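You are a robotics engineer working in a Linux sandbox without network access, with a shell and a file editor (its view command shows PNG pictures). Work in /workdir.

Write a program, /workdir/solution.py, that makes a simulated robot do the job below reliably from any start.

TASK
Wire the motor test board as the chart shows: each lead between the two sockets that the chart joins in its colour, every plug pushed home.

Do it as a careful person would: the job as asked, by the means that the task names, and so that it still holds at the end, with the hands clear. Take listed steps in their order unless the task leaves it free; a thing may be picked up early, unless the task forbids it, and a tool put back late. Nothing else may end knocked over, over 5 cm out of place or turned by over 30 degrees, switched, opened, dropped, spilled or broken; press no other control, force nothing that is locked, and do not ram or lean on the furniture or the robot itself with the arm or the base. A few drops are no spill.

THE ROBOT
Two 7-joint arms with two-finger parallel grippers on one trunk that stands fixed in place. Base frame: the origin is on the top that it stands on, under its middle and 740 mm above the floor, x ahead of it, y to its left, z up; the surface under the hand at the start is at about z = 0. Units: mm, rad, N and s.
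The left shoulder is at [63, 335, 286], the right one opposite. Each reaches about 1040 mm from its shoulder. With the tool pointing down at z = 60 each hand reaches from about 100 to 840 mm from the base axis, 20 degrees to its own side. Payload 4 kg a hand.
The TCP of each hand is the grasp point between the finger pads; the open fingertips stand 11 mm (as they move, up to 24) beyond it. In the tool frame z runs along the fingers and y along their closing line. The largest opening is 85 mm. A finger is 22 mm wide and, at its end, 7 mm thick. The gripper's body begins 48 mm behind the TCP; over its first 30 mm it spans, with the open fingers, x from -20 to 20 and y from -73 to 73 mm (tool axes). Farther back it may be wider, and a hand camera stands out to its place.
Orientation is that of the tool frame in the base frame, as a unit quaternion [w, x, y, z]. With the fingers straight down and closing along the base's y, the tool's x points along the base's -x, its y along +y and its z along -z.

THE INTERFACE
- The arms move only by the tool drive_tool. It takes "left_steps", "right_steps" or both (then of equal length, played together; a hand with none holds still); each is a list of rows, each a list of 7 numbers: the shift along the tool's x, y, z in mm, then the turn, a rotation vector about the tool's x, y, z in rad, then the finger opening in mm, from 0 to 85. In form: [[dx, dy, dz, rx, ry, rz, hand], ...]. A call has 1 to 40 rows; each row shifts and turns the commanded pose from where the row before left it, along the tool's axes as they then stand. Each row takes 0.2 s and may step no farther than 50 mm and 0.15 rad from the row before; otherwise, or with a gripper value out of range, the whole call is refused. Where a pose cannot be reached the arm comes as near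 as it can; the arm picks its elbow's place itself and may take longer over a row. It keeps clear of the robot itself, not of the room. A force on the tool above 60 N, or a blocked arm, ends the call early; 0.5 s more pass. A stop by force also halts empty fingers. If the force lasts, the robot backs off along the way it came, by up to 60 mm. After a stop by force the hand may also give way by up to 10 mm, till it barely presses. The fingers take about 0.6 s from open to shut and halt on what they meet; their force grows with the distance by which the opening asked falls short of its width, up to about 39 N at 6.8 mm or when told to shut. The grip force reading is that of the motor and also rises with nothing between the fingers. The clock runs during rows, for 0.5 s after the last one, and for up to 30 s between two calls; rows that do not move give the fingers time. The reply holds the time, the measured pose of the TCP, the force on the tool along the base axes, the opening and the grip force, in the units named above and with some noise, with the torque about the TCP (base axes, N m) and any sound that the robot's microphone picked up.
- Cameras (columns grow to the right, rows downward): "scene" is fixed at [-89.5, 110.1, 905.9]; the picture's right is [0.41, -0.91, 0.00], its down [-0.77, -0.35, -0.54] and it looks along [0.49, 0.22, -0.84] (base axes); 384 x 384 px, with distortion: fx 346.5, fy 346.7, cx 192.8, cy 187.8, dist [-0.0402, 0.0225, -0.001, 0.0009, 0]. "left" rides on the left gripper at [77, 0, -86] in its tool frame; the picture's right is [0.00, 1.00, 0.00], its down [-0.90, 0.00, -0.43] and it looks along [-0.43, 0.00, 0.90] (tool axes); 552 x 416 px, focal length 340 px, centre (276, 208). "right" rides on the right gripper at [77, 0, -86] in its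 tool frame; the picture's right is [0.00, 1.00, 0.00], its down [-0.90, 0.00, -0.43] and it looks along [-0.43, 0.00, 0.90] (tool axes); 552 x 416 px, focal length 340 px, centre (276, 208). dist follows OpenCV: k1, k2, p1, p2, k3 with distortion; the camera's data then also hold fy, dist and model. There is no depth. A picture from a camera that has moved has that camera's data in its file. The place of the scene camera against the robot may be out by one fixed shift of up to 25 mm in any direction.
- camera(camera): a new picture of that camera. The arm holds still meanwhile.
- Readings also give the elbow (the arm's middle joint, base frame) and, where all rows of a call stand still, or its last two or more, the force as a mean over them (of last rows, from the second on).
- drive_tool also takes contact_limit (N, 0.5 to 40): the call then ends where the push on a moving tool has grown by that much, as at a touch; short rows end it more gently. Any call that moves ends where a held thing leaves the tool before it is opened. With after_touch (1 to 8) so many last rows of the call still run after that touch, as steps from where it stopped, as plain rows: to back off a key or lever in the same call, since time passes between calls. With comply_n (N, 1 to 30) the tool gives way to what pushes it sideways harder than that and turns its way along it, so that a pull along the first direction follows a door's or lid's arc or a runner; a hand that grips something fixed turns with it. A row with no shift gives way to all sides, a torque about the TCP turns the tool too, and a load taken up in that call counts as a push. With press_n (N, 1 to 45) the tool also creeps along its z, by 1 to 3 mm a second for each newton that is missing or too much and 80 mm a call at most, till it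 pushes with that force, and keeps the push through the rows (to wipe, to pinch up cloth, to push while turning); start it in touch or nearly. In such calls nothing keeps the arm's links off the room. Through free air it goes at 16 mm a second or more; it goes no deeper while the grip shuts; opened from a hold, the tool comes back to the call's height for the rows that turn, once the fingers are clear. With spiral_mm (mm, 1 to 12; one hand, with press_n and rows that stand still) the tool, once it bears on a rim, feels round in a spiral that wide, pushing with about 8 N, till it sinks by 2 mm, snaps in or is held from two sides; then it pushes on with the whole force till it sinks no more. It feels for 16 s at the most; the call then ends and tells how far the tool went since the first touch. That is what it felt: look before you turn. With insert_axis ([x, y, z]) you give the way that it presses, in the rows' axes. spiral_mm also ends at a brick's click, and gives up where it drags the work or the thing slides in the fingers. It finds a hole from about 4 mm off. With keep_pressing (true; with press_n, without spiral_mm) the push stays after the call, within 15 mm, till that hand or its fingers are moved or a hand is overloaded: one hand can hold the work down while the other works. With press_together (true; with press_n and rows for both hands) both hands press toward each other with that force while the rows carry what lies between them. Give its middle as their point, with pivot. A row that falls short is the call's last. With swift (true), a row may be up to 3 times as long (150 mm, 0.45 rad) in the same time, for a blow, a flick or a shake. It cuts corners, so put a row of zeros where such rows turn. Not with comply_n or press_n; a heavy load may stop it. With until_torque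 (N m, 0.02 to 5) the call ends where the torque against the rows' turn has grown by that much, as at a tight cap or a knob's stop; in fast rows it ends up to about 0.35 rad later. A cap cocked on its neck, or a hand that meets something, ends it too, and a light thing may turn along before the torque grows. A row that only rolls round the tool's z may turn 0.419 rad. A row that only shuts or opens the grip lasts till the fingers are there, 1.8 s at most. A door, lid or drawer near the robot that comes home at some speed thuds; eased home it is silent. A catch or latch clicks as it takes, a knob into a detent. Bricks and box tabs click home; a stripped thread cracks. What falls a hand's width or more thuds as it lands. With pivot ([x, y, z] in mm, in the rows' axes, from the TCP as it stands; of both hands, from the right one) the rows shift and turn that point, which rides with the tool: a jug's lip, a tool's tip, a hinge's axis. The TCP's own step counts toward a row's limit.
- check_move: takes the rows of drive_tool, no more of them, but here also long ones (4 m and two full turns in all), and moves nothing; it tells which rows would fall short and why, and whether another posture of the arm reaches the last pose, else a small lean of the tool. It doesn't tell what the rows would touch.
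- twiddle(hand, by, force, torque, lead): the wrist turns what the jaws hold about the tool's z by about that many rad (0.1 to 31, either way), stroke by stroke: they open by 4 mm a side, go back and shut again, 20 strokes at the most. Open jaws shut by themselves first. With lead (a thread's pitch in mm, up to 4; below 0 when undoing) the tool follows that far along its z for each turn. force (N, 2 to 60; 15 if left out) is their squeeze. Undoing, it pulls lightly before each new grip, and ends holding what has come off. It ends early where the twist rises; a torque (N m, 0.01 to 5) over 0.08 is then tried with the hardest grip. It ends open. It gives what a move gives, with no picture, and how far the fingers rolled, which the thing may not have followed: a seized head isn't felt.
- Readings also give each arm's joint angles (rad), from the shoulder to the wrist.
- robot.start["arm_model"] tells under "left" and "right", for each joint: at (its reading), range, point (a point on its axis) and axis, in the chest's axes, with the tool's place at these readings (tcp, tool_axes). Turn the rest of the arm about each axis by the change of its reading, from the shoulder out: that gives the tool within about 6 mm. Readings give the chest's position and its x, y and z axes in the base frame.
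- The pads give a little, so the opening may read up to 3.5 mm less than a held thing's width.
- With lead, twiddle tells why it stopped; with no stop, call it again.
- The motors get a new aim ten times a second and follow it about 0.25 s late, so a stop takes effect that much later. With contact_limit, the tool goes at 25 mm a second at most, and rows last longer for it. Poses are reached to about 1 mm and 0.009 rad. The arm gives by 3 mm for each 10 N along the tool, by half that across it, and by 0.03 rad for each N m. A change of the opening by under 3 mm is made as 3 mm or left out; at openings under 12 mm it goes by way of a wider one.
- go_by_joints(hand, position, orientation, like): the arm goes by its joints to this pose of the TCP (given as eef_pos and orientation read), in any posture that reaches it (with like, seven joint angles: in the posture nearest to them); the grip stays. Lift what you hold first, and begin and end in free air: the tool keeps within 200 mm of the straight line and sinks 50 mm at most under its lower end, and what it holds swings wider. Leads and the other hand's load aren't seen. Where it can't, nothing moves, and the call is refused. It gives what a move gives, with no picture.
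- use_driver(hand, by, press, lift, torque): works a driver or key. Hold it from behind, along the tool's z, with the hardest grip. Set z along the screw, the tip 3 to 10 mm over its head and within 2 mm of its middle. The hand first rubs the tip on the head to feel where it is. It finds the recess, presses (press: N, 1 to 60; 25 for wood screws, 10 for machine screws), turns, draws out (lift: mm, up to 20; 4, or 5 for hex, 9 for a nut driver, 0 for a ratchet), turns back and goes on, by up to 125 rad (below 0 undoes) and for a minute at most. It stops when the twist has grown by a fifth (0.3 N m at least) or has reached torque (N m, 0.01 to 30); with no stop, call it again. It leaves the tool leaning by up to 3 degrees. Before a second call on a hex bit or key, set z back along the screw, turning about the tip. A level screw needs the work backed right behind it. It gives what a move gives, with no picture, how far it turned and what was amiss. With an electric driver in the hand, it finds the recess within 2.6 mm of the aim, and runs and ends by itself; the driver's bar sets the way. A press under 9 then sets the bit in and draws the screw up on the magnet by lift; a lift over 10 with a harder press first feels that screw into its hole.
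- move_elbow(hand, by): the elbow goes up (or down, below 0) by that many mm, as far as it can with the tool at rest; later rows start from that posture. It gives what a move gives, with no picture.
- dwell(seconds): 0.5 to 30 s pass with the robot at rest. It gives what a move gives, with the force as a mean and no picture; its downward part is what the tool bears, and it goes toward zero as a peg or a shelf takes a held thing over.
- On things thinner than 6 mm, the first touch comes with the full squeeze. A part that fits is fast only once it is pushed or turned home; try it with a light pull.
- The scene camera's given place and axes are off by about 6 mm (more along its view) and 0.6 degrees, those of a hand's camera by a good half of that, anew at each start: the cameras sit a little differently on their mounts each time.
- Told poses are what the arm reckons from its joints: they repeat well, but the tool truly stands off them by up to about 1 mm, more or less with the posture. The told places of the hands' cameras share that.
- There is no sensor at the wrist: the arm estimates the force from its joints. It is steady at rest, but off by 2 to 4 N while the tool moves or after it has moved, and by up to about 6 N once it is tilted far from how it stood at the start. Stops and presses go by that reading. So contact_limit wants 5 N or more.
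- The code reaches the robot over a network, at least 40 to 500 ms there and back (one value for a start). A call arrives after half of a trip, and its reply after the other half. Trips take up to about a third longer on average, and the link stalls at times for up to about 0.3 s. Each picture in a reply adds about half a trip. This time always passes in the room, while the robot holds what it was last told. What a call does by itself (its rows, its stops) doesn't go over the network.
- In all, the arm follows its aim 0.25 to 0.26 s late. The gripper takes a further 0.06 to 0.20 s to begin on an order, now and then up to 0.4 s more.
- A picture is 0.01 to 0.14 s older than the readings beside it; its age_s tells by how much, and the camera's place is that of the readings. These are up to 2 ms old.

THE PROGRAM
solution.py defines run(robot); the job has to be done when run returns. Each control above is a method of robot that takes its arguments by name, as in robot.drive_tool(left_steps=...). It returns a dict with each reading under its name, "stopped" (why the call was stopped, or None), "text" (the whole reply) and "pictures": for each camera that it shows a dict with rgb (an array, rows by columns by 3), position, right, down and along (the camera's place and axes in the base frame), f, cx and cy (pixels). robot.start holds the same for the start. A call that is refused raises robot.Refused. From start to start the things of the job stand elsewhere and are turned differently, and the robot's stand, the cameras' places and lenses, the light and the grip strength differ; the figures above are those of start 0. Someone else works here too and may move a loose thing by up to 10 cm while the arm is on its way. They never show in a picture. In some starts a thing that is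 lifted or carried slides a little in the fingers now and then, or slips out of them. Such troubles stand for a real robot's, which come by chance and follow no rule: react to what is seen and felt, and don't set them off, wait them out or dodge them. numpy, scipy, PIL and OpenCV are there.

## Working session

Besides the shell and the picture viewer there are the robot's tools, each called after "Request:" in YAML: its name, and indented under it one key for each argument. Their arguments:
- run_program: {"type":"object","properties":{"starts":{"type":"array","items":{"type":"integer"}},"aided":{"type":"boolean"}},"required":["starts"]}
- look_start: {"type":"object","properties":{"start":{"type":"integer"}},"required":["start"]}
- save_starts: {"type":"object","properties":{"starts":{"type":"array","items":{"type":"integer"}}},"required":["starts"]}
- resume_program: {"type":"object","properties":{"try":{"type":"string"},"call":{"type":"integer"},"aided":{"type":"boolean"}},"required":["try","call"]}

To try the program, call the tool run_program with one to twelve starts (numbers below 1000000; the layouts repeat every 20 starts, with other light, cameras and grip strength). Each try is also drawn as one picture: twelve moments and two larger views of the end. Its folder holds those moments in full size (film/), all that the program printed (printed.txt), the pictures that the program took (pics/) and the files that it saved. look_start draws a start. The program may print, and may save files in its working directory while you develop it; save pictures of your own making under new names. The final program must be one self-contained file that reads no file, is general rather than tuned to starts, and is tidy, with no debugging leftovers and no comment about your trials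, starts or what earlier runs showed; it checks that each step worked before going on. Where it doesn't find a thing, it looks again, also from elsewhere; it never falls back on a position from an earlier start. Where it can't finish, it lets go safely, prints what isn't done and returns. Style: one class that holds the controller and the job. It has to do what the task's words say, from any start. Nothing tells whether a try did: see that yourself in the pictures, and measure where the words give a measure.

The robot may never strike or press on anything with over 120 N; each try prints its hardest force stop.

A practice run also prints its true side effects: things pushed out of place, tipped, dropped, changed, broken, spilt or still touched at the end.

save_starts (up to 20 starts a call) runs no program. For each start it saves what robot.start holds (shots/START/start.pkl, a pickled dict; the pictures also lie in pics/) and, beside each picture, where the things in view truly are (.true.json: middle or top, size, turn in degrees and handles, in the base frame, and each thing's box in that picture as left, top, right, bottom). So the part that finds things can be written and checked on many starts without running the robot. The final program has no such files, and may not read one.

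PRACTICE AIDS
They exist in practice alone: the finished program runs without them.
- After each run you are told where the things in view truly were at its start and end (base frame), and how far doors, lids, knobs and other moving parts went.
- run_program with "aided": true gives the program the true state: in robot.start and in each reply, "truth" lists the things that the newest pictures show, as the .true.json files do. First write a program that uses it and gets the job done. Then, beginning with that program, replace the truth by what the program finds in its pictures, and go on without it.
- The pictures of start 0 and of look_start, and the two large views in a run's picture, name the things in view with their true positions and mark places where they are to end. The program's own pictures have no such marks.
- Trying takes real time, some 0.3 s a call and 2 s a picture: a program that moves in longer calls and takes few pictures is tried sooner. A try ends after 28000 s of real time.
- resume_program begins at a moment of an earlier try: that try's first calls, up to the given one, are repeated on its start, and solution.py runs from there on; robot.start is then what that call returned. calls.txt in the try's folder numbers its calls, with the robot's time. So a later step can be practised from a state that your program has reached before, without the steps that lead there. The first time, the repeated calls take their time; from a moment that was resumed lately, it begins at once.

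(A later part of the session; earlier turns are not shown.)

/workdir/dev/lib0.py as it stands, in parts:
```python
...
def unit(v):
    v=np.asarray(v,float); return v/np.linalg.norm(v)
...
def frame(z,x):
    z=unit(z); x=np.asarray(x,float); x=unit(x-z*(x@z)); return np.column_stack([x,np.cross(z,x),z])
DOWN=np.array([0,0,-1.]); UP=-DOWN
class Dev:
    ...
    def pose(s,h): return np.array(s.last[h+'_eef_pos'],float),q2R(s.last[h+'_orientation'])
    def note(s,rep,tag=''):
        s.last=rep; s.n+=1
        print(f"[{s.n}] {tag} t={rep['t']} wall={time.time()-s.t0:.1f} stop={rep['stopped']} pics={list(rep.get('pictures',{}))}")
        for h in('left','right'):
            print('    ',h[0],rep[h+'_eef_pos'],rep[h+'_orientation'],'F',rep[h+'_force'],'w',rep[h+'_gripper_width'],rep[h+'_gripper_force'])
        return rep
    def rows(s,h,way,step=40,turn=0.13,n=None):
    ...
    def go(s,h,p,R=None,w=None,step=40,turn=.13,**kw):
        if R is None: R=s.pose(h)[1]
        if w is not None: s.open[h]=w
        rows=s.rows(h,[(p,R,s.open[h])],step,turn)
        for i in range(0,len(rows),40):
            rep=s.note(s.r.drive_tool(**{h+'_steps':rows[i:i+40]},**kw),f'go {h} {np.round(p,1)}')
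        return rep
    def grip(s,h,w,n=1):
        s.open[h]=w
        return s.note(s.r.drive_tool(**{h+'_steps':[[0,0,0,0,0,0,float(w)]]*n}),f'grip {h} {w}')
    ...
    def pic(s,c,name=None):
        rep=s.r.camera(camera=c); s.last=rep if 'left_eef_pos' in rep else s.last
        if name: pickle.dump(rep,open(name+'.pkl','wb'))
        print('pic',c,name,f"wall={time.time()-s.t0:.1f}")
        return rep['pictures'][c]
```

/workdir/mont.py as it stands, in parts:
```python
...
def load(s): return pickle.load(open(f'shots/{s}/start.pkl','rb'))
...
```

Request:
run_program:
  starts: [3]
  aided: true

```text
start 3: the program ran to its end; ended at 31 s after 28 calls; force stops 0; side effects: blue lead a is still touched; picture: runs/003_start3/film.png
truly, at the start (base frame, mm): blue lead middle [364.0, 127.0, 3.0]; blue plug middle [245.0, 132.0, 6.0], turned 88.0 degrees; blue plug middle [483.0, 123.0, 6.0], turned 88.0 degrees; brown lead middle [328.0, 202.0, 3.0]; brown plug middle [209.0, 203.0, 6.0], turned 90.0 degrees; brown plug middle [447.0, 203.0, 6.0], turned 90.0 degrees; white lead middle [374.0, -197.0, 3.0]; white plug middle [265.0, -244.0, 6.0], turned 113.0 degrees; white plug middle [482.0, -148.0, 6.0], turned 117.0 degrees; yellow lead middle [400.0, 184.0, 3.0]; yellow plug middle [281.0, 173.0, 6.0], turned 96.0 degrees; yellow plug middle [518.0, 197.0, 6.0], turned 96.0 degrees; red lead middle [250.0, -228.0, 7.0]; red plug middle [133.0, -221.0, 6.0], turned 95.0 degrees; red plug middle [360.0, -270.0, 7.0], turned 59.0 degrees; green lead middle [406.0, 260.0, 3.0]
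truly, at the end (base frame, mm): blue lead middle [408.0, 129.0, 222.0]; blue plug middle [346.0, 132.0, 301.0], turned 88.0 degrees; blue plug middle [425.0, 128.0, 106.0], turned 87.0 degrees; brown lead middle [328.0, 202.0, 3.0]; brown plug middle [209.0, 203.0, 6.0], turned 90.0 degrees; brown plug middle [447.0, 203.0, 6.0], turned 90.0 degrees; white lead middle [374.0, -197.0, 3.0]; white plug middle [265.0, -244.0, 6.0], turned 113.0 degrees; white plug middle [482.0, -148.0, 6.0], turned 117.0 degrees; yellow lead middle [400.0, 184.0, 3.0]; yellow plug middle [281.0, 173.0, 6.0], turned 96.0 degrees; yellow plug middle [518.0, 197.0, 6.0], turned 96.0 degrees; red lead middle [250.0, -228.0, 7.0]; red plug middle [133.0, -221.0, 6.0], turned 95.0 degrees; green lead middle [406.0, 260.0, 3.0]; green plug middle [288.0, 269.0, 6.0], turned 86.0 degrees
] w 85.3 0.2
     r [299.9, -248.9, 251.0] [-0.269, 0.655, 0.653, 0.269] F [1.0, -0.3, 2.1] w 85.3 0.0
pic right other wall=12.0
[6] go left [245. 132. 106.] t=16.4 wall=13.3 stop=None pics=[]
     l [244.4, 132.0, 105.9] [0.002, 0.019, 1.0, -0.001] F [-0.2, -1.1, -1.3] w 30.4 0.2
     r [300.3, -248.9, 251.1] [-0.267, 0.654, 0.655, 0.267] F [1.1, -0.5, 2.0] w 85.3 0.1
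pic left plug100 wall=14.0
[7] go left [245. 132.  46.] t=17.8 wall=14.8 stop=None pics=[]
     l [245.0, 131.5, 46.2] [-0.003, 0.018, 1.0, 0.001] F [0.7, -0.4, -1.8] w 30.4 0.1
     r [300.3, -248.9, 251.1] [-0.267, 0.654, 0.655, 0.267] F [1.1, -0.4, 1.9] w 85.3 0.1
pic left plug40 wall=15.4
[8] go left [253.  131.7  16. ] t=20.2 wall=16.8 stop=stopped in row 7 (left hand): the force on the tool changed by as much as was asked; the commanded pose now lies on the row's line, as far along as the tool got pics=[]
     l [251.7, 132.5, 23.3] [-0.002, 0.018, 1.0, 0.001] F [0.0, 0.7, 0.8] w 30.4 0.1
     r [300.3, -248.8, 251.1] [-0.268, 0.654, 0.655, 0.267] F [1.1, -0.5, 2.0] w 85.3 0.1
pic left plugtouch wall=17.8
[9] go left [251.7 132.5  27.3] t=21.5 wall=18.5 stop=None pics=[]
     l [251.5, 132.5, 27.8] [0.004, 0.018, 1.0, -0.003] F [-0.2, -0.4, -1.4] w 30.4 0.0
     r [300.3, -248.9, 251.1] [-0.268, 0.654, 0.655, 0.267] F [1.1, -0.4, 2.0] w 85.3 0.1
[10] grip left 0 t=22.8 wall=19.6 stop=None pics=[]
     l [251.6, 132.5, 27.6] [0.004, 0.018, 1.0, -0.003] F [-0.1, -0.5, -1.3] w 12.0 25.0
     r [300.3, -248.9, 251.1] [-0.268, 0.654, 0.655, 0.267] F [1.1, -0.4, 2.0] w 85.3 0.2
pic left gripped wall=20.3
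[11] go left [291.7 132.5 103.3] t=24.8 wall=23.2 stop=None pics=[]
     l [292.3, 131.2, 103.3] [0.001, 0.018, 1.0, 0.001] F [-0.9, -0.7, -3.9] w 12.0 24.7
     r [300.3, -248.9, 251.1] [-0.268, 0.654, 0.655, 0.267] F [1.2, -0.4, 2.0] w 85.3 0.1
pic left lift80 wall=24.0
pic right lift80r wall=24.7
[12] go left [351.7 132.5 323.3] t=28.5 wall=30.4 stop=None pics=[]
     l [353.1, 132.3, 322.8] [-0.003, 0.022, 1.0, 0.002] F [-0.1, -1.0, -2.1] w 12.0 24.5
     r [300.3, -248.9, 251.1] [-0.268, 0.654, 0.655, 0.267] F [1.1, -0.4, 2.0] w 85.3 0.0
pic left lift300 wall=31.3
[13] go right [ 330 -150  200] t=30.4 wall=34.1 stop=None pics=[]
     l [352.8, 132.2, 322.4] [-0.002, 0.022, 1.0, 0.002] F [-0.6, -0.7, -1.6] w 12.0 24.7
     r [330.6, -150.1, 200.7] [-0.423, 0.567, 0.568, 0.421] F [-1.2, -2.7, 2.1] w 85.3 0.0
pic right lift300r wall=35.2
pic right lift300r2 wall=36.2
pic scene s wall=37.2
```

```bash
cd /workdir; ls runs/003_start3 runs/003_start3/pics | tr '\n' ' '; head -c 3000 runs/003_start3/printed.txt; cat > dev/mo.py <<'E'
import sys,cv2,numpy as np,pickle,os
# montage: out cols scale files...
out=sys.argv[1]; cols=int(sys.argv[2]); sc=float(sys.argv[3]); ims=[]
for f in sys.argv[4:]:
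    if f.endswith('.pkl'):
        im=list(pickle.load(open(f,'rb'))['pictures'].values())[0]['rgb'][:,:,::-1]
    else: im=cv2.imread(f)
    im=cv2.resize(im,(int(552*sc),int(416*sc)),interpolation=cv2.INTER_CUBIC if sc>=1 else cv2.INTER_AREA).copy()
    cv2.putText(im,os.path.basename(f)[:-4],(4,14),0,.5,(0,255,255),1); ims.append(im)
while len(ims)%cols: ims.append(np.zeros_like(ims[0]))
cv2.imwrite(out,np.vstack([np.hstack(ims[i:i+cols]) for i in range(0,len(ims),cols)]))
E
cd runs/003_start3; python3 ../../dev/mo.py ../../view/a.png 3 1 board.pkl board2.pkl chart.pkl other.pkl plug100.pkl plug40.pkl gripped.pkl lift80.pkl lift80r.pkl lift300.pkl lift300r.pkl s.pkl
```

```text
runs/003_start3: board.pkl board2.pkl board3.pkl calls.txt chart.pkl film film.png gripped.pkl lift300.pkl lift300r.pkl lift300r2.pkl lift80.pkl lift80r.pkl other.pkl pics plug100.pkl plug40.pkl plugtouch.pkl printed.txt s.pkl solution.py  runs/003_start3/pics: 000_left.json 000_left.png 000_right.json 000_right.png 000_scene.json 000_scene.png 002_right.json 002_right.png 005_right.json 005_right.png 007_right.json 007_right.png 009_right.json 009_right.png 012_right.json 012_right.png 014_left.json 014_left.png 016_left.json 016_left.png 019_left.json 019_left.png 022_left.json 022_left.png 024_left.json 024_left.png 025_right.json 025_right.png 028_left.json 028_left.png 031_right.json 031_right.png 032_right.json 032_right.png 033_scene.json 033_scene.png ['blue lead', 'blue plug', 'blue plug', 'brown lead', 'brown plug', 'brown plug', 'white lead', 'white plug', 'white plug', 'yellow lead', 'yellow plug', 'yellow plug', 'red lead', 'red plug', 'red plug', 'green lead']
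[1] go right [330 -50 200] t=3.0 wall=1.8 stop=None pics=[]
     l [423.0, 180.0, 304.9] [0.0, 0.0, 1.0, 0.0] F [0.1, -0.5, -0.6] w 85.3 0.0
     r [330.3, -50.2, 200.1] [-0.221, 0.001, 0.975, -0.001] F [-0.1, 0.2, -0.5] w 85.3 0.1
t: 3.0
left_eef_pos: [423.0, 180.0, 304.9]
left_orientation: [0.0, 0.0, 1.0, 0.0]
left_force: [0.1, -0.5, -0.6]
left_ft_torque: [0.06, 0.06, 0.01]
left_gripper_width: 85.3
left_gripper_force: 0.0
left_joint angles: [-0.058, 0.264, -0.578, 1.607, 0.148, 1.314, 2.599]
left_elbow: [166.0, 343.0, 693.0]
right_eef_pos: [330.3, -50.2, 200.1]
right_orientation: [-0.221, 0.001, 0.975, -0.001]
right_force: [-0.1, 0.2, -0.5]
right_ft_torque: [0.22, -0.03, 0.1]
right_gripper_width: 85.3
right_gripper_force: 0.1
right_joint angles: [0.009, 0.841, -1.117, 1.534, 0.358, 1.431, 1.997]
right_elbow: [369.9, -335.9, 570.2]
right joints allow a turn about the tool's z of: [6.283, -1.745]
chest position: [-0.1, -0.0, 285.8]
chest axes: [[1.0, 0.0, 0.0], [0.0, 1.0, 0.0], [0.0, 0.0, 1.0]]
dict_keys(['stopped', 'text', 't', 'left_eef_pos', 'left_orientation', 'left_force', 'left_ft_torque', 'left_gripper_width', 'left_gripper_force', 'left_joint angles', 'left_elbow', 'right_eef_pos', 'right_orientation', 'right_force', 'right_ft_torque', 'right_gripper_width', 'right_gripper_force', 'right_joint angles', 'right_elbow', "right joints allow a turn about the tool's z of", 'chest position', 'chest axes', 'truth', 'pictures'])
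pic right board wall=2.6
[('blue lead', [364.0, 127.0, 3.0]), ('blue plug', [245.0, 132.0, 6.0]), ('blue plug', [483.0, 123.0, 6.0]), ('brown lead', [328.0, 202.0, 3.0]), ('brown plug', [209.0, 203.0, 6.0]), ('brown plug', [447.0, 203.0, 6.0]), ('white lead', [374.0, -197.0, 3.0]), ('white plug', [265.0, -244.0, 6.0]), ('white plug', [482.0, -148.0, 6.0]), ('yellow lead', [400.0, 184.0, 3.0]), ('yellow plug', [281.0, 173.0, 6.0]), ('yellow plug', [518.0, 197.0, 6.0]), ('red lead', [250.0, -228.0, 7.0]), ('red plug', [133.0, -221.0, 6.0]), ('red plug', [360.0, -270.0, 7.0]), ('green lead', [406.0, 260.0, 3.0])]
[2] go right [ 330 -110  130] t=5.4 wall=3.9 stop=None pics=[]
     l [423.0, 180.1, 304.9] [0.0, 0.0, 1.0, 0.0] F [0.2, -0.4, -0.6] w 85.3 0.1
     r [329.6, -109.5, 129.9] [-0.221, 0.001, 0.975, -0.001] F [0.2, 0.1, 0.3] w 85.3 0.0
pic right board2 wall=5.0
[3] go right [330  20 130] t=7.2 wall=6.0 stop=None pics=[]
     l [423.0, 180.1, 304.9] [0.0, 0.0, 1.0, 0.0] F [0.2, -0.4, -0.5] w 85.3 0.1
     r [330.0, 20.1, 129.7] [-0.223, 0.0, 0.975, 0.0] F [1.1, -0.7, 0.2] w 85.3 0.1
pic right board3 wall=6.6
[4] go right [400 -50 200] t=9.8 wall=8.1 stop=None pics=[]
     l [423.0, 180.1, 304.8] [0.0, 0.0, 1.0, 0.0] F [0.3, -0.5, -0.5] w 85.3 0.0
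     r [399.7, -50.7, 201.2] [0.265, 0.0, 0.964, 0.005] F [
```

View /workdir/view/a.png

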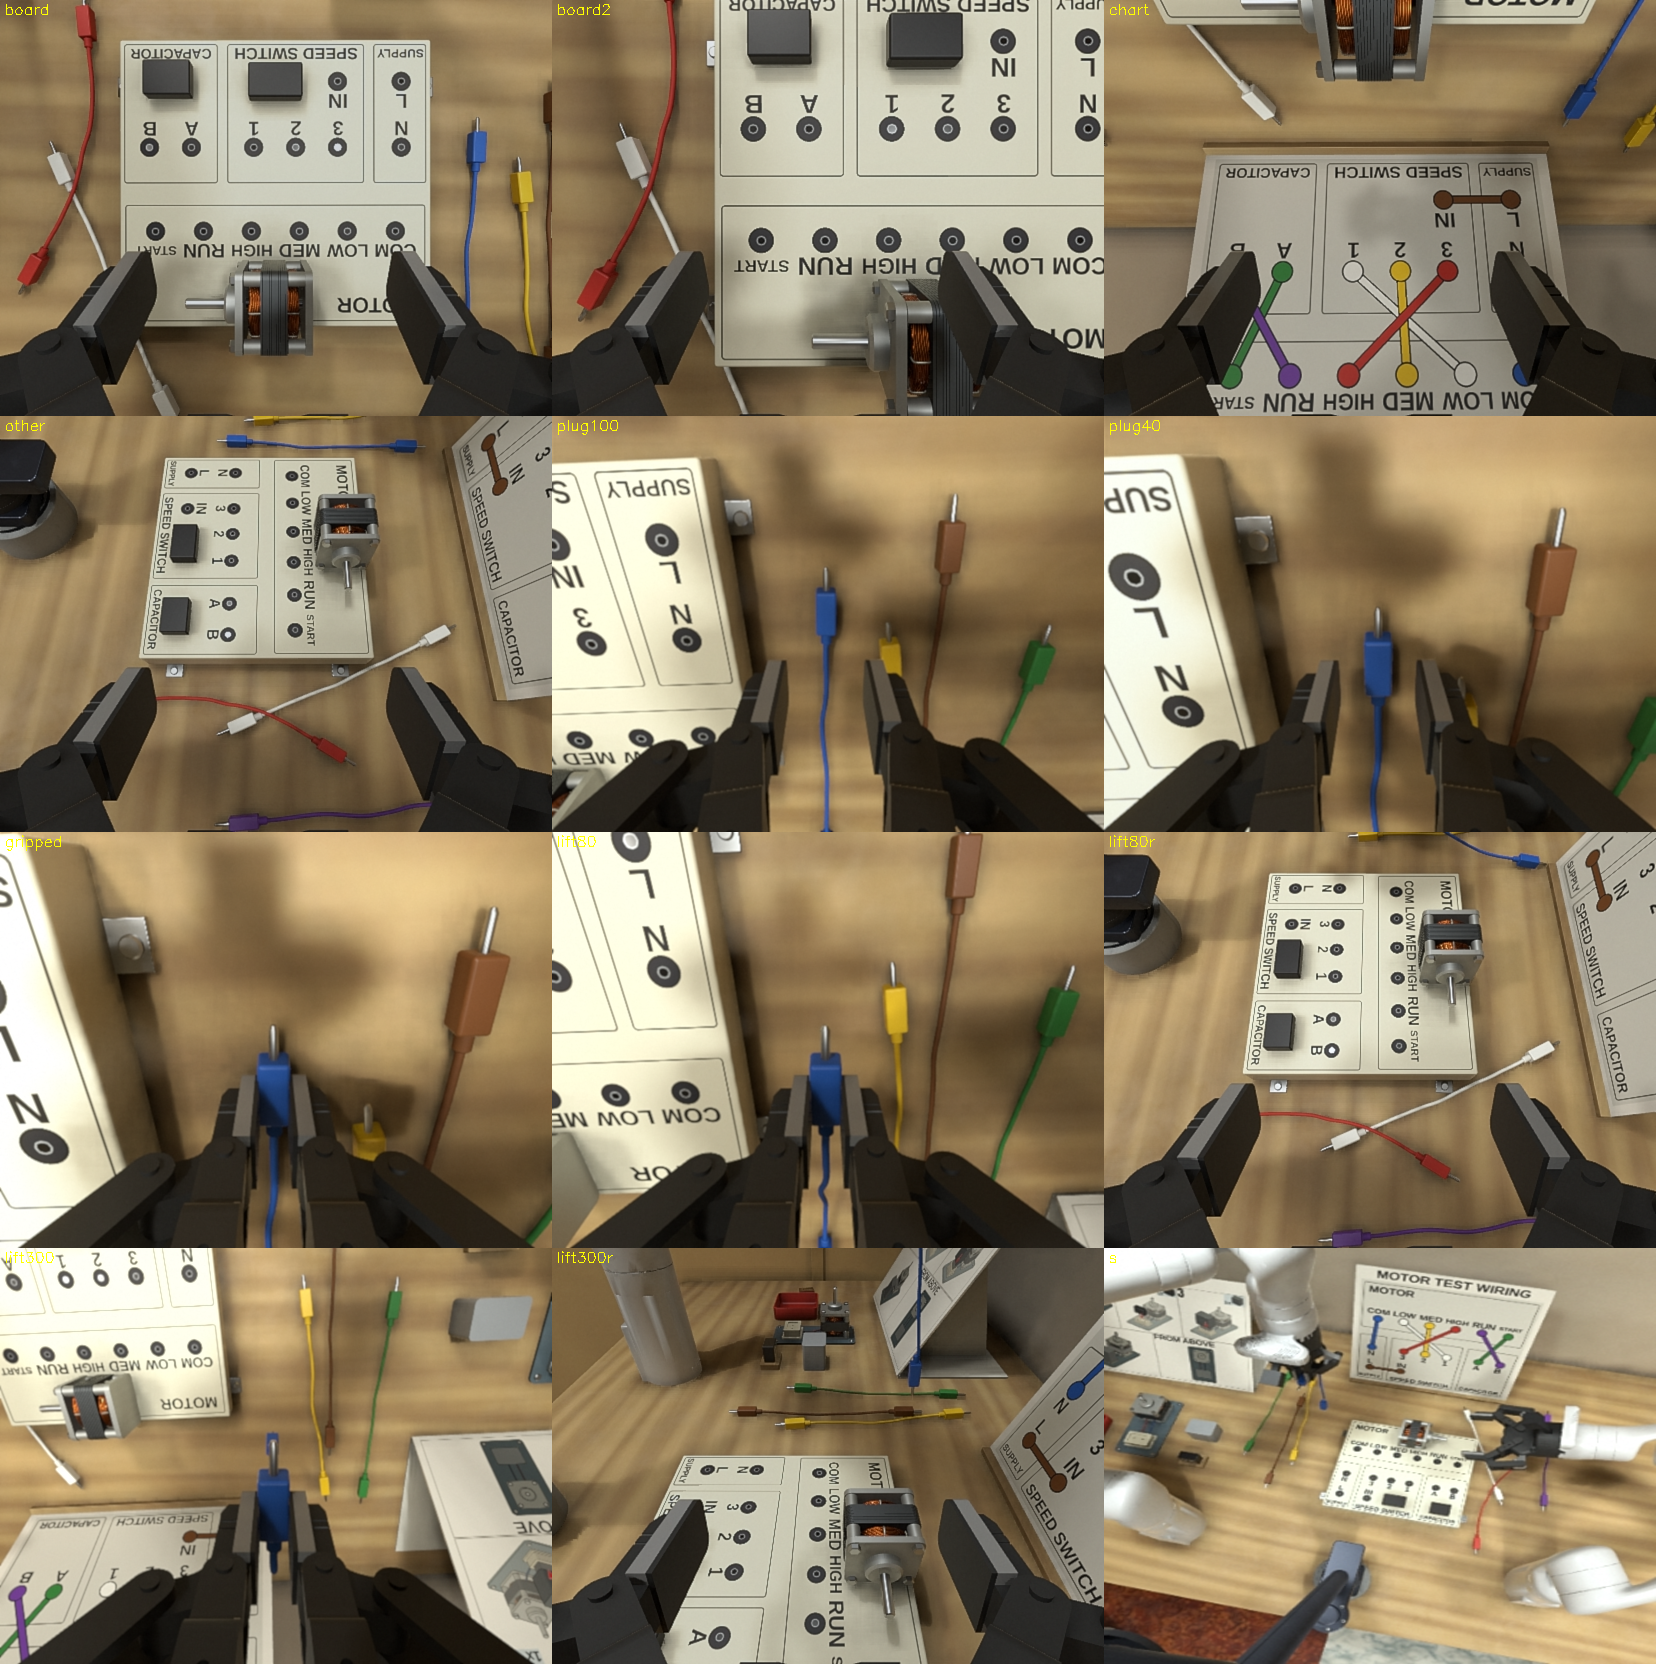

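```bash
cd /workdir; cat > dev/geo.py <<'E'
import pickle,numpy as np,cv2
def P(f): return list(pickle.load(open(f,'rb'))['pictures'].values())[0]
def ray(p,u,v):
    d=p['along']+p['right']*(u-p['cx'])/p['f']+p['down']*(v-p['cy'])/p['f']; return d/np.linalg.norm(d)
def onz(p,u,v,z):
    d=ray(p,u,v); return p['position']+d*(z-p['position'][2])/d[2]
def proj(p,X):
    d=np.asarray(X,float)-p['position']; z=d@p['along']
    return np.stack([p['cx']+p['f']*(d@p['right'])/z,p['cy']+p['f']*(d@p['down'])/z],-1)
def tri(obs):
    A=np.zeros((3,3));b=np.zeros(3)
    for p,u,v in obs:
        d=ray(p,u,v);M=np.eye(3)-np.outer(d,d);A+=M;b+=M@p['position']
    return np.linalg.solve(A,b)
def blobs(p):
    g=p['rgb'].max(2); m=(g<110).astype(np.uint8)
    cs,_=cv2.findContours(m,cv2.RETR_LIST,cv2.CHAIN_APPROX_NONE); out=[]
    for c in cs:
        if len(c)<25: continue
        (x,y),(a,b),t=cv2.fitEllipse(c); A=cv2.contourArea(c)
        if a>12 and abs(A/(np.pi*a*b/4)-1)<.04 and a/b>.5: out.append((x,y,a,b))
    return out
E
cd dev; python3 - <<'E'
from geo import *
ps=[P(f'../runs/003_start3/{n}.pkl') for n in('board','board2','board3','other','lift300r')]
B=[blobs(p) for p in ps]
res=[]
for x,y,a,b in B[0]:
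    X=onz(ps[0],x,y,30); obs=[(ps[0],x,y)]
    for p,bb in zip(ps[1:],B[1:]):
        q=proj(p,X); 
        if not bb: continue
        d=[np.hypot(q[0]-e[0],q[1]-e[1]) for e in bb]; i=np.argmin(d)
        if d[i]<10: obs.append((p,*bb[i][:2]))
    T=tri(obs); print(np.round(T,1),len(obs),round(b*np.linalg.norm(T-ps[0]['position'])/339.5,1), np.round(onz(ps[0],x,y,31),1))
for u,v in[(121,41),(430,41),(121,326),(430,326)]: print(onz(ps[0],u,v,30))
E
cd ..; python3 - <<'E'
import sys; sys.path.insert(0,'dev')
from geo import *
a=P('runs/003_start3/gripped.pkl')['rgb'][40:360,200:552]; b=P('runs/003_start3/lift300r.pkl')['rgb'][96:416,130:482]
c=P('runs/003_start3/board2.pkl')['rgb'][0:320,0:352]
im=np.hstack([a,b,c]); cv2.imwrite('view/a.png',cv2.resize(im,None,fx=1.7,fy=1.7,interpolation=cv2.INTER_CUBIC)[:,:,::-1])
E
```

```text
[378.8  18.7  26.3] 2 12.9 [377.4  17.5  31. ]
[316.5   7.5  27.1] 3 15.5 [316.2   6.6  31. ]
[316.9 -31.1  38.9] 3 14.6 [316.2 -32.9  31. ]
[316.3 -72.6  27.5] 3 15.3 [316.1 -72.4  31. ]
[ 316.5 -109.9   35.9] 4 15.1 [ 316. -112.   31.]
[ 316.4 -148.8   41. ] 3 15.6 [ 316.  -151.6   31. ]
[316.5  47.9  27.1] 3 16.2 [316.1  46.4  31. ]
[246.3  52.9  26.9] 3 16.3 [247.   51.3  31. ]
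[246.3  -0.4  27.3] 3 15.6 [246.9  -1.2  31. ]
[249.  -34.9  37.1] 4 14.8 [246.9 -35.8  31. ]
[246.3 -70.6  27.5] 3 15.3 [246.8 -70.4  31. ]
[ 248.6 -119.4   36.4] 4 15.3 [ 246.7 -121.9   31. ]
[ 249.7 -153.4   41.2] 3 15.9 [ 246.7 -156.4   31. ]
[191.3  52.9  27.2] 3 17.0 [192.7  51.4  31. ]
[191.3  -0.4  27.4] 3 16.3 [192.6  -1.2  31. ]
[ 158.72872231 -179.85479358   30.        ]
[159.3547804   76.09566754  30.        ]
[ 394.8449667  -180.36345502   30.        ]
[395.36354833  75.56575688  30.        ]
```

View /workdir/view/a.png

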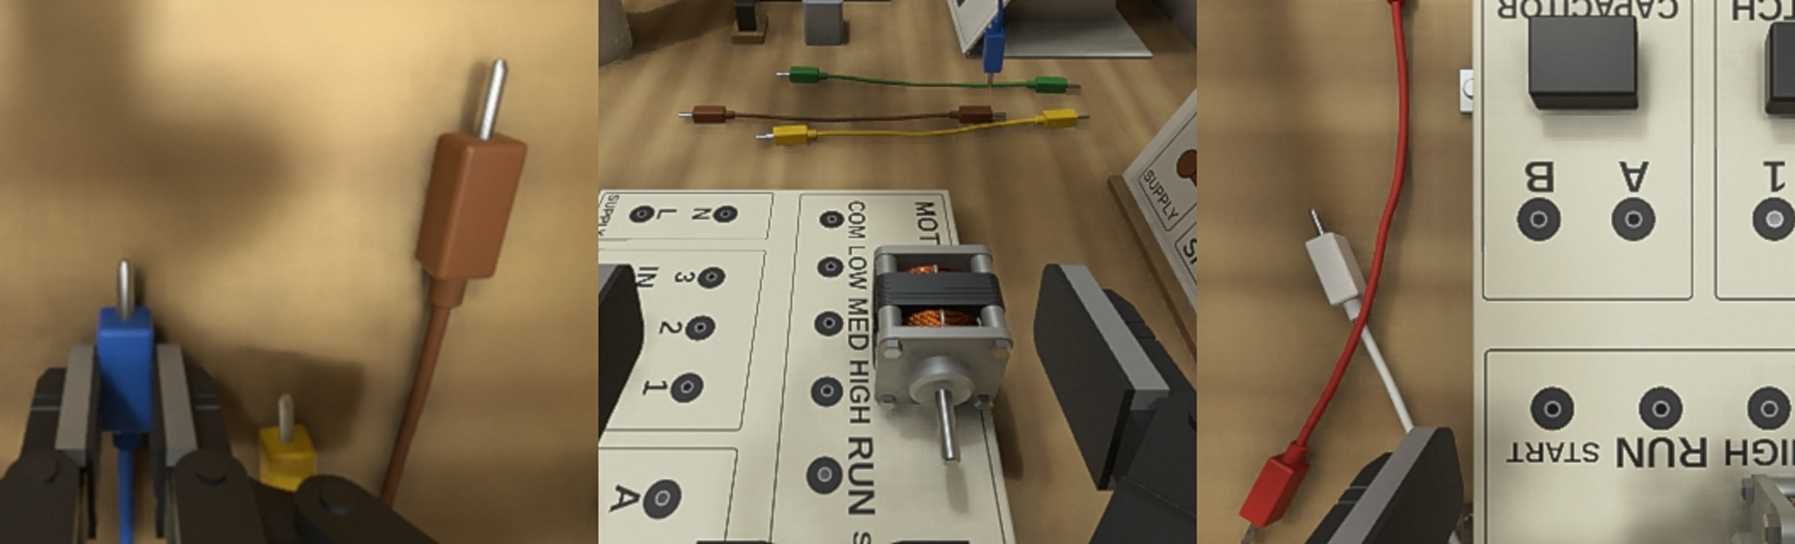

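```bash
cd /workdir
cat >> dev/lib0.py <<'E'
def lean(az,g):
    """tool leaning by g towards azimuth az, camera on the low side"""
    u=np.array([np.cos(az),np.sin(az),0]); return frame(-u*np.sin(g)+DOWN*np.cos(g),u)
def plugs(d,col,cam='scene'):
    d.pic(cam); out=[t for t in d.last['truth'] if t['name']==col+' plug']
    print('   truth',[(t['centre'],t.get('yaw'),t.get('tilt')) for t in out]); return out
def both(d,L,Rr,step=30,turn=.12,**kw):
    n=1
    for h,(p1,R1) in (('left',L),('right',Rr)):
        p,R=d.pose(h); n=max(n,int(np.ceil(max(np.linalg.norm(np.array(p1)-p)/step,Rot.from_matrix(R.T@R1).magnitude()/turn))))
    rep=d.r.drive_tool(left_steps=d.rows('left',[(*L,d.open['left'])],n=n),right_steps=d.rows('right',[(*Rr,d.open['right'])],n=n),**kw)
    d.note(rep,'both'); print('    q',rep['left_joint angles'],rep['right_joint angles']); return rep
E
cat > dev/e2.py <<'E'
def run(robot):
    d=Dev(robot); D=np.radians
    c=np.array([245,132,6.]); pin=unit([245-483,9,0])
    R=frame(DOWN,pin)
    d.go('left',c+[0,0,100],R,w=28)
    d.go('left',c-4*pin+[0,0,20],R,step=20)
    d.grip('left',0)
    d.go('left',c+[100,0,360],R,step=30)
    RL=lean(D(90),0); RR=lean(D(-90),D(25))
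    d.open['right']=45
    both(d,([300,40,370],RL),([300,-120,230],RR))
    for i in range(4): t=plugs(d,'blue','right')
    low=min(t,key=lambda t:t['centre'][2]); c=np.array(low['centre'])
    d.pic('right','hang1'); d.pic('scene','s1')
    # pad point 14 beyond the TCP sits 8 above the plug's middle
    T=c+[0,0,7]-RR[:,2]*14
    d.go('right',T+[0,-40,10],RR); d.pic('right','hang2')
    d.go('right',T,RR,step=15); d.pic('right','hang3')
    d.grip('right',0); d.pic('right','held1'); plugs(d,'blue'); d.pic('left','held1l')
    both(d,([300,90,230],RL),([300,-60,280],lean(D(-90),D(10))))
    d.pic('scene','s2')
    d.grip('left',45)
    d.go('left',[300,170,290],lean(D(90),D(25)))
    for i in range(4): t=plugs(d,'blue','left')
    d.pic('left','hangb1'); d.pic('scene','s3'); d.pic('right','heldhang')
    low=min(t,key=lambda t:t['centre'][2]); c=np.array(low['centre'])
    RL=lean(D(90),D(25)); T=c+[0,0,7]-RL[:,2]*14
    d.go('left',T+[0,60,20],RL); d.pic('left','hangb2')
    t=plugs(d,'blue','left')
    low=min(t,key=lambda t:t['centre'][2]); c=np.array(low['centre']);T=c+[0,0,7]-RL[:,2]*14
    d.go('left',T,RL,step=15)
    d.grip('left',0); d.pic('left','held2'); plugs(d,'blue')
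    S=np.array([246.3,52.9,27.]); off=np.array([0,0,25+7.])
    both(d,(S+off-RL[:,2]*14+[0,0,60],RL),(S+[30,-120,100],RR))
    d.pic('left','over'); d.pic('right','overr'); d.pic('scene','s4'); plugs(d,'blue')
E
cat dev/lib0.py dev/e2.py > solution.py
```

```text
(no output)
```

Request:
run_program:
  starts: [3]
  aided: true

```text
start 3: the program ran to its end; ended at 37 s after 42 calls; force stops 0; side effects: blue lead a is still touched; blue lead b is still touched; picture: runs/004_start3/film.png
truly, at the start (base frame, mm): blue lead middle [364.0, 127.0, 3.0]; blue plug middle [245.0, 132.0, 6.0], turned 88.0 degrees; blue plug middle [483.0, 123.0, 6.0], turned 88.0 degrees; brown lead middle [328.0, 202.0, 3.0]; brown plug middle [209.0, 203.0, 6.0], turned 90.0 degrees; brown plug middle [447.0, 203.0, 6.0], turned 90.0 degrees; white lead middle [374.0, -197.0, 3.0]; white plug middle [265.0, -244.0, 6.0], turned 113.0 degrees; white plug middle [482.0, -148.0, 6.0], turned 117.0 degrees; yellow lead middle [400.0, 184.0, 3.0]; yellow plug middle [281.0, 173.0, 6.0], turned 96.0 degrees; yellow plug middle [518.0, 197.0, 6.0], turned 96.0 degrees; red lead middle [250.0, -228.0, 7.0]; red plug middle [133.0, -221.0, 6.0], turned 95.0 degrees; red plug middle [360.0, -270.0, 7.0], turned 59.0 degrees; green lead middle [406.0, 260.0, 3.0]
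truly, at the end (base frame, mm): blue lead middle [271.0, 3.0, 166.0]; blue plug middle [246.0, 38.0, 105.0], turned -7.0 degrees; blue plug middle [276.0, -45.0, 106.0], turned -2.0 degrees; brown lead middle [328.0, 202.0, 3.0]; brown plug middle [209.0, 203.0, 6.0], turned 90.0 degrees; brown plug middle [447.0, 203.0, 6.0], turned 90.0 degrees; white plug middle [265.0, -244.0, 6.0], turned 113.0 degrees; white plug middle [482.0, -148.0, 6.0], turned 117.0 degrees; yellow lead middle [400.0, 184.0, 3.0]; yellow plug middle [281.0, 173.0, 6.0], turned 96.0 degrees; yellow plug middle [518.0, 197.0, 6.0], turned 96.0 degrees; red lead middle [250.0, -228.0, 7.0]; red plug middle [133.0, -221.0, 6.0], turned 95.0 degrees; red plug middle [360.0, -270.0, 7.0], turned 59.0 degrees; green lead middle [406.0, 260.0, 3.0]; green plug middle [288.0, 269.0, 6.0], turned 86.0 degrees
.864, 0.873, 1.499, 2.901]
pic scene s2 wall=37.0
[10] grip left 45 t=22.5 wall=39.2 stop=None pics=[]
     l [300.0, 89.5, 230.5] [-0.001, 0.706, 0.708, 0.001] F [0.3, 0.3, -0.1] w 45.2 0.1
     r [300.0, -60.2, 280.5] [0.064, -0.702, 0.706, 0.061] F [-1.1, 0.7, 0.4] w 12.0 24.2
[11] go left [300 170 290] t=24.1 wall=42.3 stop=None pics=[]
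     l [300.9, 171.3, 289.4] [0.156, 0.691, 0.689, -0.154] F [0.3, -1.4, -1.4] w 45.2 0.0
     r [300.0, -60.0, 280.5] [0.064, -0.702, 0.706, 0.061] F [-1.2, 0.5, 0.5] w 12.0 25.3
pic left None wall=43.6
   truth [([298.0, 54.0, 130.0], 1.0, 27), ([300.0, -45.0, 255.0], -3.0, 12)]
pic left None wall=44.6
   truth [([298.0, 54.0, 130.0], 1.0, 27), ([300.0, -45.0, 255.0], -3.0, 12)]
pic left None wall=45.7
   truth [([298.0, 54.0, 130.0], 1.0, 27), ([300.0, -45.0, 255.0], -3.0, 12)]
pic left None wall=46.6
   truth [([298.0, 54.0, 130.0], 1.0, 27), ([300.0, -45.0, 255.0], -3.0, 12)]
pic left hangb1 wall=47.6
pic scene s3 wall=48.5
pic right heldhang wall=49.5
[12] go left [298.  119.9 169.7] t=27.8 wall=52.4 stop=None pics=[]
     l [296.7, 119.8, 169.9] [0.15, 0.692, 0.69, -0.154] F [0.3, -0.3, -1.2] w 44.7 0.1
     r [300.0, -60.2, 280.5] [0.064, -0.702, 0.706, 0.061] F [-1.1, 0.5, 0.5] w 12.0 24.7
pic left hangb2 wall=53.1
pic left None wall=54.1
   truth [([303.0, -40.0, 113.0], 0.0, 6), ([300.0, -46.0, 255.0], -3.0, 12)]
[13] go left [303.  -34.1 132.7] t=31.2 wall=59.7 stop=None pics=[]
     l [303.5, -33.8, 132.2] [0.154, 0.688, 0.691, -0.156] F [1.7, 1.4, -0.1] w 45.2 0.1
     r [299.9, -60.8, 280.5] [0.063, -0.702, 0.706, 0.06] F [-1.4, -1.2, 0.9] w 12.0 24.7
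[14] grip left 0 t=33.0 wall=64.2 stop=None pics=[]
     l [303.9, -34.3, 132.4] [0.156, 0.688, 0.691, -0.156] F [3.1, 1.4, -1.3] w 12.0 24.5
     r [300.0, -60.6, 280.6] [0.063, -0.702, 0.706, 0.06] F [-1.6, -1.4, 1.0] w 12.0 24.9
pic left held2 wall=65.3
pic scene None wall=66.3
   truth [([304.0, -55.0, 105.0], -7.0, 12), ([300.0, -46.0, 255.0], -3.0, 12)]
[15] both t=35.5 wall=73.5 stop=None pics=[]
     l [246.7, 58.8, 133.3] [0.15, 0.692, 0.691, -0.149] F [0.5, -0.7, -2.6] w 12.0 24.7
     r [275.3, -66.2, 126.6] [-0.154, 0.69, -0.69, -0.155] F [0.8, 0.0, 1.1] w 12.0 24.2
    q [-0.178, 1.34, -1.958, 2.426, 1.421, 1.328, 2.377] [-0.347, 1.189, -1.759, 2.386, 1.401, 1.031, 2.588]
pic left over wall=74.5
pic right overr wall=75.4
pic scene s4 wall=76.1
pic scene None wall=76.8
   truth [([246.0, 38.0, 105.0], -7.0, 13), ([275.0, -45.0, 106.0], -2.0, 4)]
```

```bash
cd /workdir/runs/004_start3; grep -E "^\[|truth|  q " printed.txt | head -32 | cut -c1-170; python3 ../../dev/mo.py ../../view/a.png 4 0.8 hang1.pkl hang2.pkl hang3.pkl held1.pkl s2.pkl hangb1.pkl heldhang.pkl hangb2.pkl held2.pkl over.pkl overr.pkl s4.pkl
```

```text
[1] go left [245. 132. 106.] t=2.2 wall=1.5 stop=None pics=[]
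[2] go left [249.  131.8  26. ] t=3.9 wall=2.7 stop=None pics=[]
[3] grip left 0 t=5.2 wall=4.0 stop=None pics=[]
[4] go left [345. 132. 366.] t=8.4 wall=9.4 stop=None pics=[]
[5] both t=11.9 wall=16.0 stop=None pics=[]
    q [-0.003, 0.712, -1.773, 1.466, 0.714, 1.784, 3.056] [-0.585, 1.15, -2.11, 2.206, 1.007, 1.279, 2.922]
   truth [([300.0, 43.0, 349.0], 1.0, 92), ([292.0, -29.0, 151.0], -2.0, 3)]
   truth [([300.0, 43.0, 349.0], 1.0, 92), ([292.0, -29.0, 151.0], -2.0, 3)]
   truth [([300.0, 43.0, 349.0], 1.0, 92), ([292.0, -29.0, 151.0], -2.0, 3)]
   truth [([300.0, 43.0, 349.0], 1.0, 92), ([292.0, -29.0, 151.0], -2.0, 3)]
[6] go right [292.  -74.9 180.7] t=15.0 wall=23.5 stop=None pics=[]
[7] go right [292.  -34.9 170.7] t=16.6 wall=26.7 stop=None pics=[]
[8] grip right 0 t=18.2 wall=30.1 stop=None pics=[]
   truth [([301.0, 44.0, 349.0], 0.0, 92), ([292.0, -14.0, 149.0], -2.0, 4)]
[9] both t=20.9 wall=36.1 stop=None pics=[]
    q [-0.134, 0.958, -1.834, 1.915, 0.911, 1.578, 2.841] [-0.227, 0.906, -1.946, 1.864, 0.873, 1.499, 2.901]
[10] grip left 45 t=22.5 wall=39.2 stop=None pics=[]
[11] go left [300 170 290] t=24.1 wall=42.3 stop=None pics=[]
   truth [([298.0, 54.0, 130.0], 1.0, 27), ([300.0, -45.0, 255.0], -3.0, 12)]
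   truth [([298.0, 54.0, 130.0], 1.0, 27), ([300.0, -45.0, 255.0], -3.0, 12)]
   truth [([298.0, 54.0, 130.0], 1.0, 27), ([300.0, -45.0, 255.0], -3.0, 12)]
   truth [([298.0, 54.0, 130.0], 1.0, 27), ([300.0, -45.0, 255.0], -3.0, 12)]
[12] go left [298.  119.9 169.7] t=27.8 wall=52.4 stop=None pics=[]
   truth [([303.0, -40.0, 113.0], 0.0, 6), ([300.0, -46.0, 255.0], -3.0, 12)]
[13] go left [303.  -34.1 132.7] t=31.2 wall=59.7 stop=None pics=[]
[14] grip left 0 t=33.0 wall=64.2 stop=None pics=[]
   truth [([304.0, -55.0, 105.0], -7.0, 12), ([300.0, -46.0, 255.0], -3.0, 12)]
[15] both t=35.5 wall=73.5 stop=None pics=[]
    q [-0.178, 1.34, -1.958, 2.426, 1.421, 1.328, 2.377] [-0.347, 1.189, -1.759, 2.386, 1.401, 1.031, 2.588]
   truth [([246.0, 38.0, 105.0], -7.0, 13), ([275.0, -45.0, 106.0], -2.0, 4)]
```

View /workdir/view/a.png

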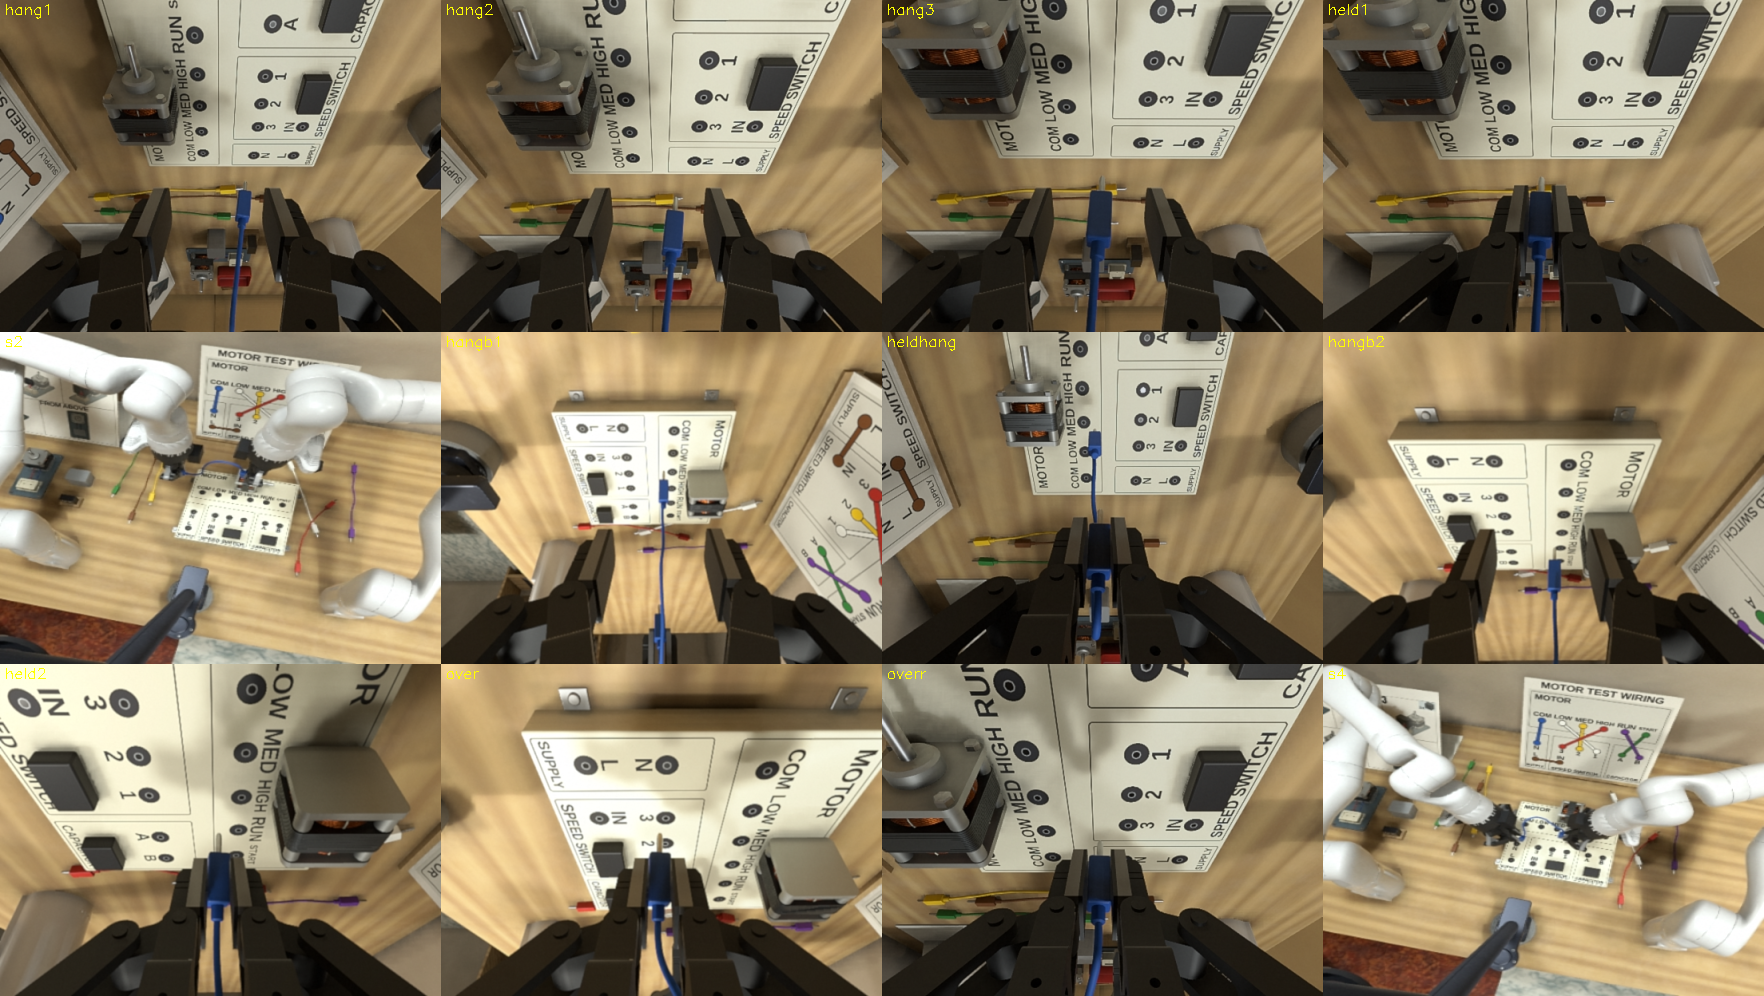

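```bash
cd /workdir
cat runs/004_start3/calls.txt | head -12; cat > dev/kin.py <<'E'
class Arm:
    def __init__(s,start,h):
        m=start['arm_model'][h]; C=np.array(start['chest axes']).T; o=np.array(start['chest position'])
        s.at=np.array(m['at']); s.lim=np.array(m['range']); s.pt=np.array(m['point'])@C.T+o
        s.ax=np.array([unit(C@a) for a in m['axis']]); s.tcp=C@m['tcp']+o
        u,_,v=np.linalg.svd(C@np.array(m['tool_axes']).T); s.R0=u@v
        s.shoulder=s.pt[1]
    def fk(s,q):
        Rs=Rot.from_rotvec(s.ax*(q-s.at)[:,None]).as_matrix(); R=np.eye(3); t=np.zeros(3); P=np.empty((7,3)); A=np.empty((7,3))
        for i in range(7):
            P[i]=R@s.pt[i]+t; A[i]=R@s.ax[i]; R=R@Rs[i]; t=P[i]-R@s.pt[i]
        return R@s.tcp+t,R@s.R0,P,A
    def ik(s,p,R,q,q3=0.,n=40):
        q=np.array(q,float)
        for it in range(n):
            t,Rt,P,A=s.fk(q)
            e=np.r_[(p-t)/300,Rot.from_matrix(R@Rt.T).as_rotvec(),q3-q[2]]
            if np.abs(e).max()<2e-3: return q
            J=np.vstack([np.cross(A,t-P).T/300,A.T,np.eye(7)[2]])
            dq=np.linalg.solve(J.T@J+1e-4*np.eye(7),J.T@e); q+=dq/max(1,np.abs(dq).max()/.5)
        return None
    def solve(s,p,R,q3=0.):
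        w=p-R[:,2]*310-s.shoulder; q=s.at.copy()
        q[0]=s.ax[0][2]*0; best=None
        for q7 in(-2,0,2):
            q=np.array([0,.4,q3,1.4,0,1.3,q7],float)
            t=s.fk(q)[2][5]-s.shoulder
            q[0]=s.ax[0][2]*((np.arctan2(w[1],w[0])-np.arctan2(t[1],t[0])+np.pi)%(2*np.pi)-np.pi)
            r=s.ik(p,R,q,q3)
            if r is not None: return (r+np.pi)%(2*np.pi)-np.pi
E
cat dev/lib0.py dev/kin.py > /tmp/k.py; cat >> /tmp/k.py <<'E'
np.set_printoptions(precision=2,suppress=True,linewidth=150)
st=pickle.load(open('/workdir/shots/3/start.pkl','rb')); D=np.radians
for h,az0,p in(('left',90,[300,40,150]),('right',-90,[300,-60,150])):
    a=Arm(st,h)
    for az in range(az0-90,az0+91,30):
        q=a.solve(np.array(p,float),lean(D(az),D(25))); print(h,az,q,None if q is None else a.fk(q)[2][3])
a=Arm(st,'left'); print(a.fk(np.array([-0.178, 1.34, -1.958, 2.426, 1.421, 1.328, 2.377]))[::2])
a=Arm(st,'right'); print(a.fk(np.array([-0.347, 1.189, -1.759, 2.386, 1.401, 1.031, 2.588]))[::2])
E
python3 /tmp/k.py
```

```text
1 2.2 s drive_tool
2 3.9 s drive_tool
3 5.2 s drive_tool
4 8.4 s drive_tool
5 11.9 s drive_tool
6 12.1 s camera
7 12.5 s camera
8 12.8 s camera
9 13.2 s camera
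10 13.4 s camera
11 13.8 s camera
12 15.0 s drive_tool
left 0 [ 0.66  0.59  0.    1.7  -0.28  1.22 -0.52] [246.88 191.26 636.22]
left 30 [ 0.56  0.49  0.    1.88 -0.45  1.03 -0.8 ] [231.59 227.85 656.07]
left 60 [ 0.52  0.38  0.    2.09 -0.64  0.78 -1.08] [198.56 256.56 676.18]
left 90 [ 0.58  0.27  0.    2.28 -0.84  0.49 -1.42] [156.72 272.77 691.24]
left 120 [ 0.79  0.2  -0.    2.39 -0.71  0.17 -2.2 ] [122.71 274.63 698.14]
left 150 [ 1.05  0.22 -0.    2.36  0.88  0.28  1.79] [109.32 254.11 696.7 ]
left 180 [ 1.21  0.31 -0.    2.21  0.77  0.6   1.29] [110.17 212.69 686.74]
right -180 [1.18 0.28 0.   2.27 0.8  0.57 1.28] [ 108.27 -225.82  690.67]
right -150 [ 1.01  0.19 -0.    2.41  0.92  0.25  1.79] [ 105.77 -267.03  699.37]
right -120 [ 0.73  0.17  0.    2.43 -0.84  0.18 -2.02] [ 118.31 -285.42  700.18]
right -90 [ 0.52  0.25  0.    2.31 -0.85  0.51 -1.35] [ 153.69 -282.44  693.3 ]
right -60 [ 0.47  0.37  0.    2.12 -0.63  0.79 -1.03] [ 196.62 -266.55  678.75]
right -30 [ 0.52  0.48  0.    1.91 -0.44  1.03 -0.76] [ 230.09 -238.37  659.67]
right 0 [ 0.63  0.56 -0.    1.74 -0.27  1.21 -0.48] [ 245.73 -202.28  641.19]
(array([247.15,  58.76, 133.11]), array([[ 59.77, 330.02, 157.5 ],
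       [ 58.82, 335.35, 285.8 ],
       [259.25, 377.9 , 333.94],
       [459.03, 416.4 , 387.78],
       [317.44, 264.56, 407.82],
       [246.23, 186.48, 415.03],
       [246.75, 117.36, 262.45]]))
(array([275.24, -65.96, 126.42]), array([[  60.03, -329.98,  157.5 ],
       [  58.21, -335.05,  285.8 ],
       [ 239.74, -407.35,  364.21],
       [ 420.73, -474.  ,  448.37],
       [ 324.1 , -291.05,  422.51],
       [ 276.16, -198.04,  406.32],
       [ 275.63, -126.62,  254.92]]))
```

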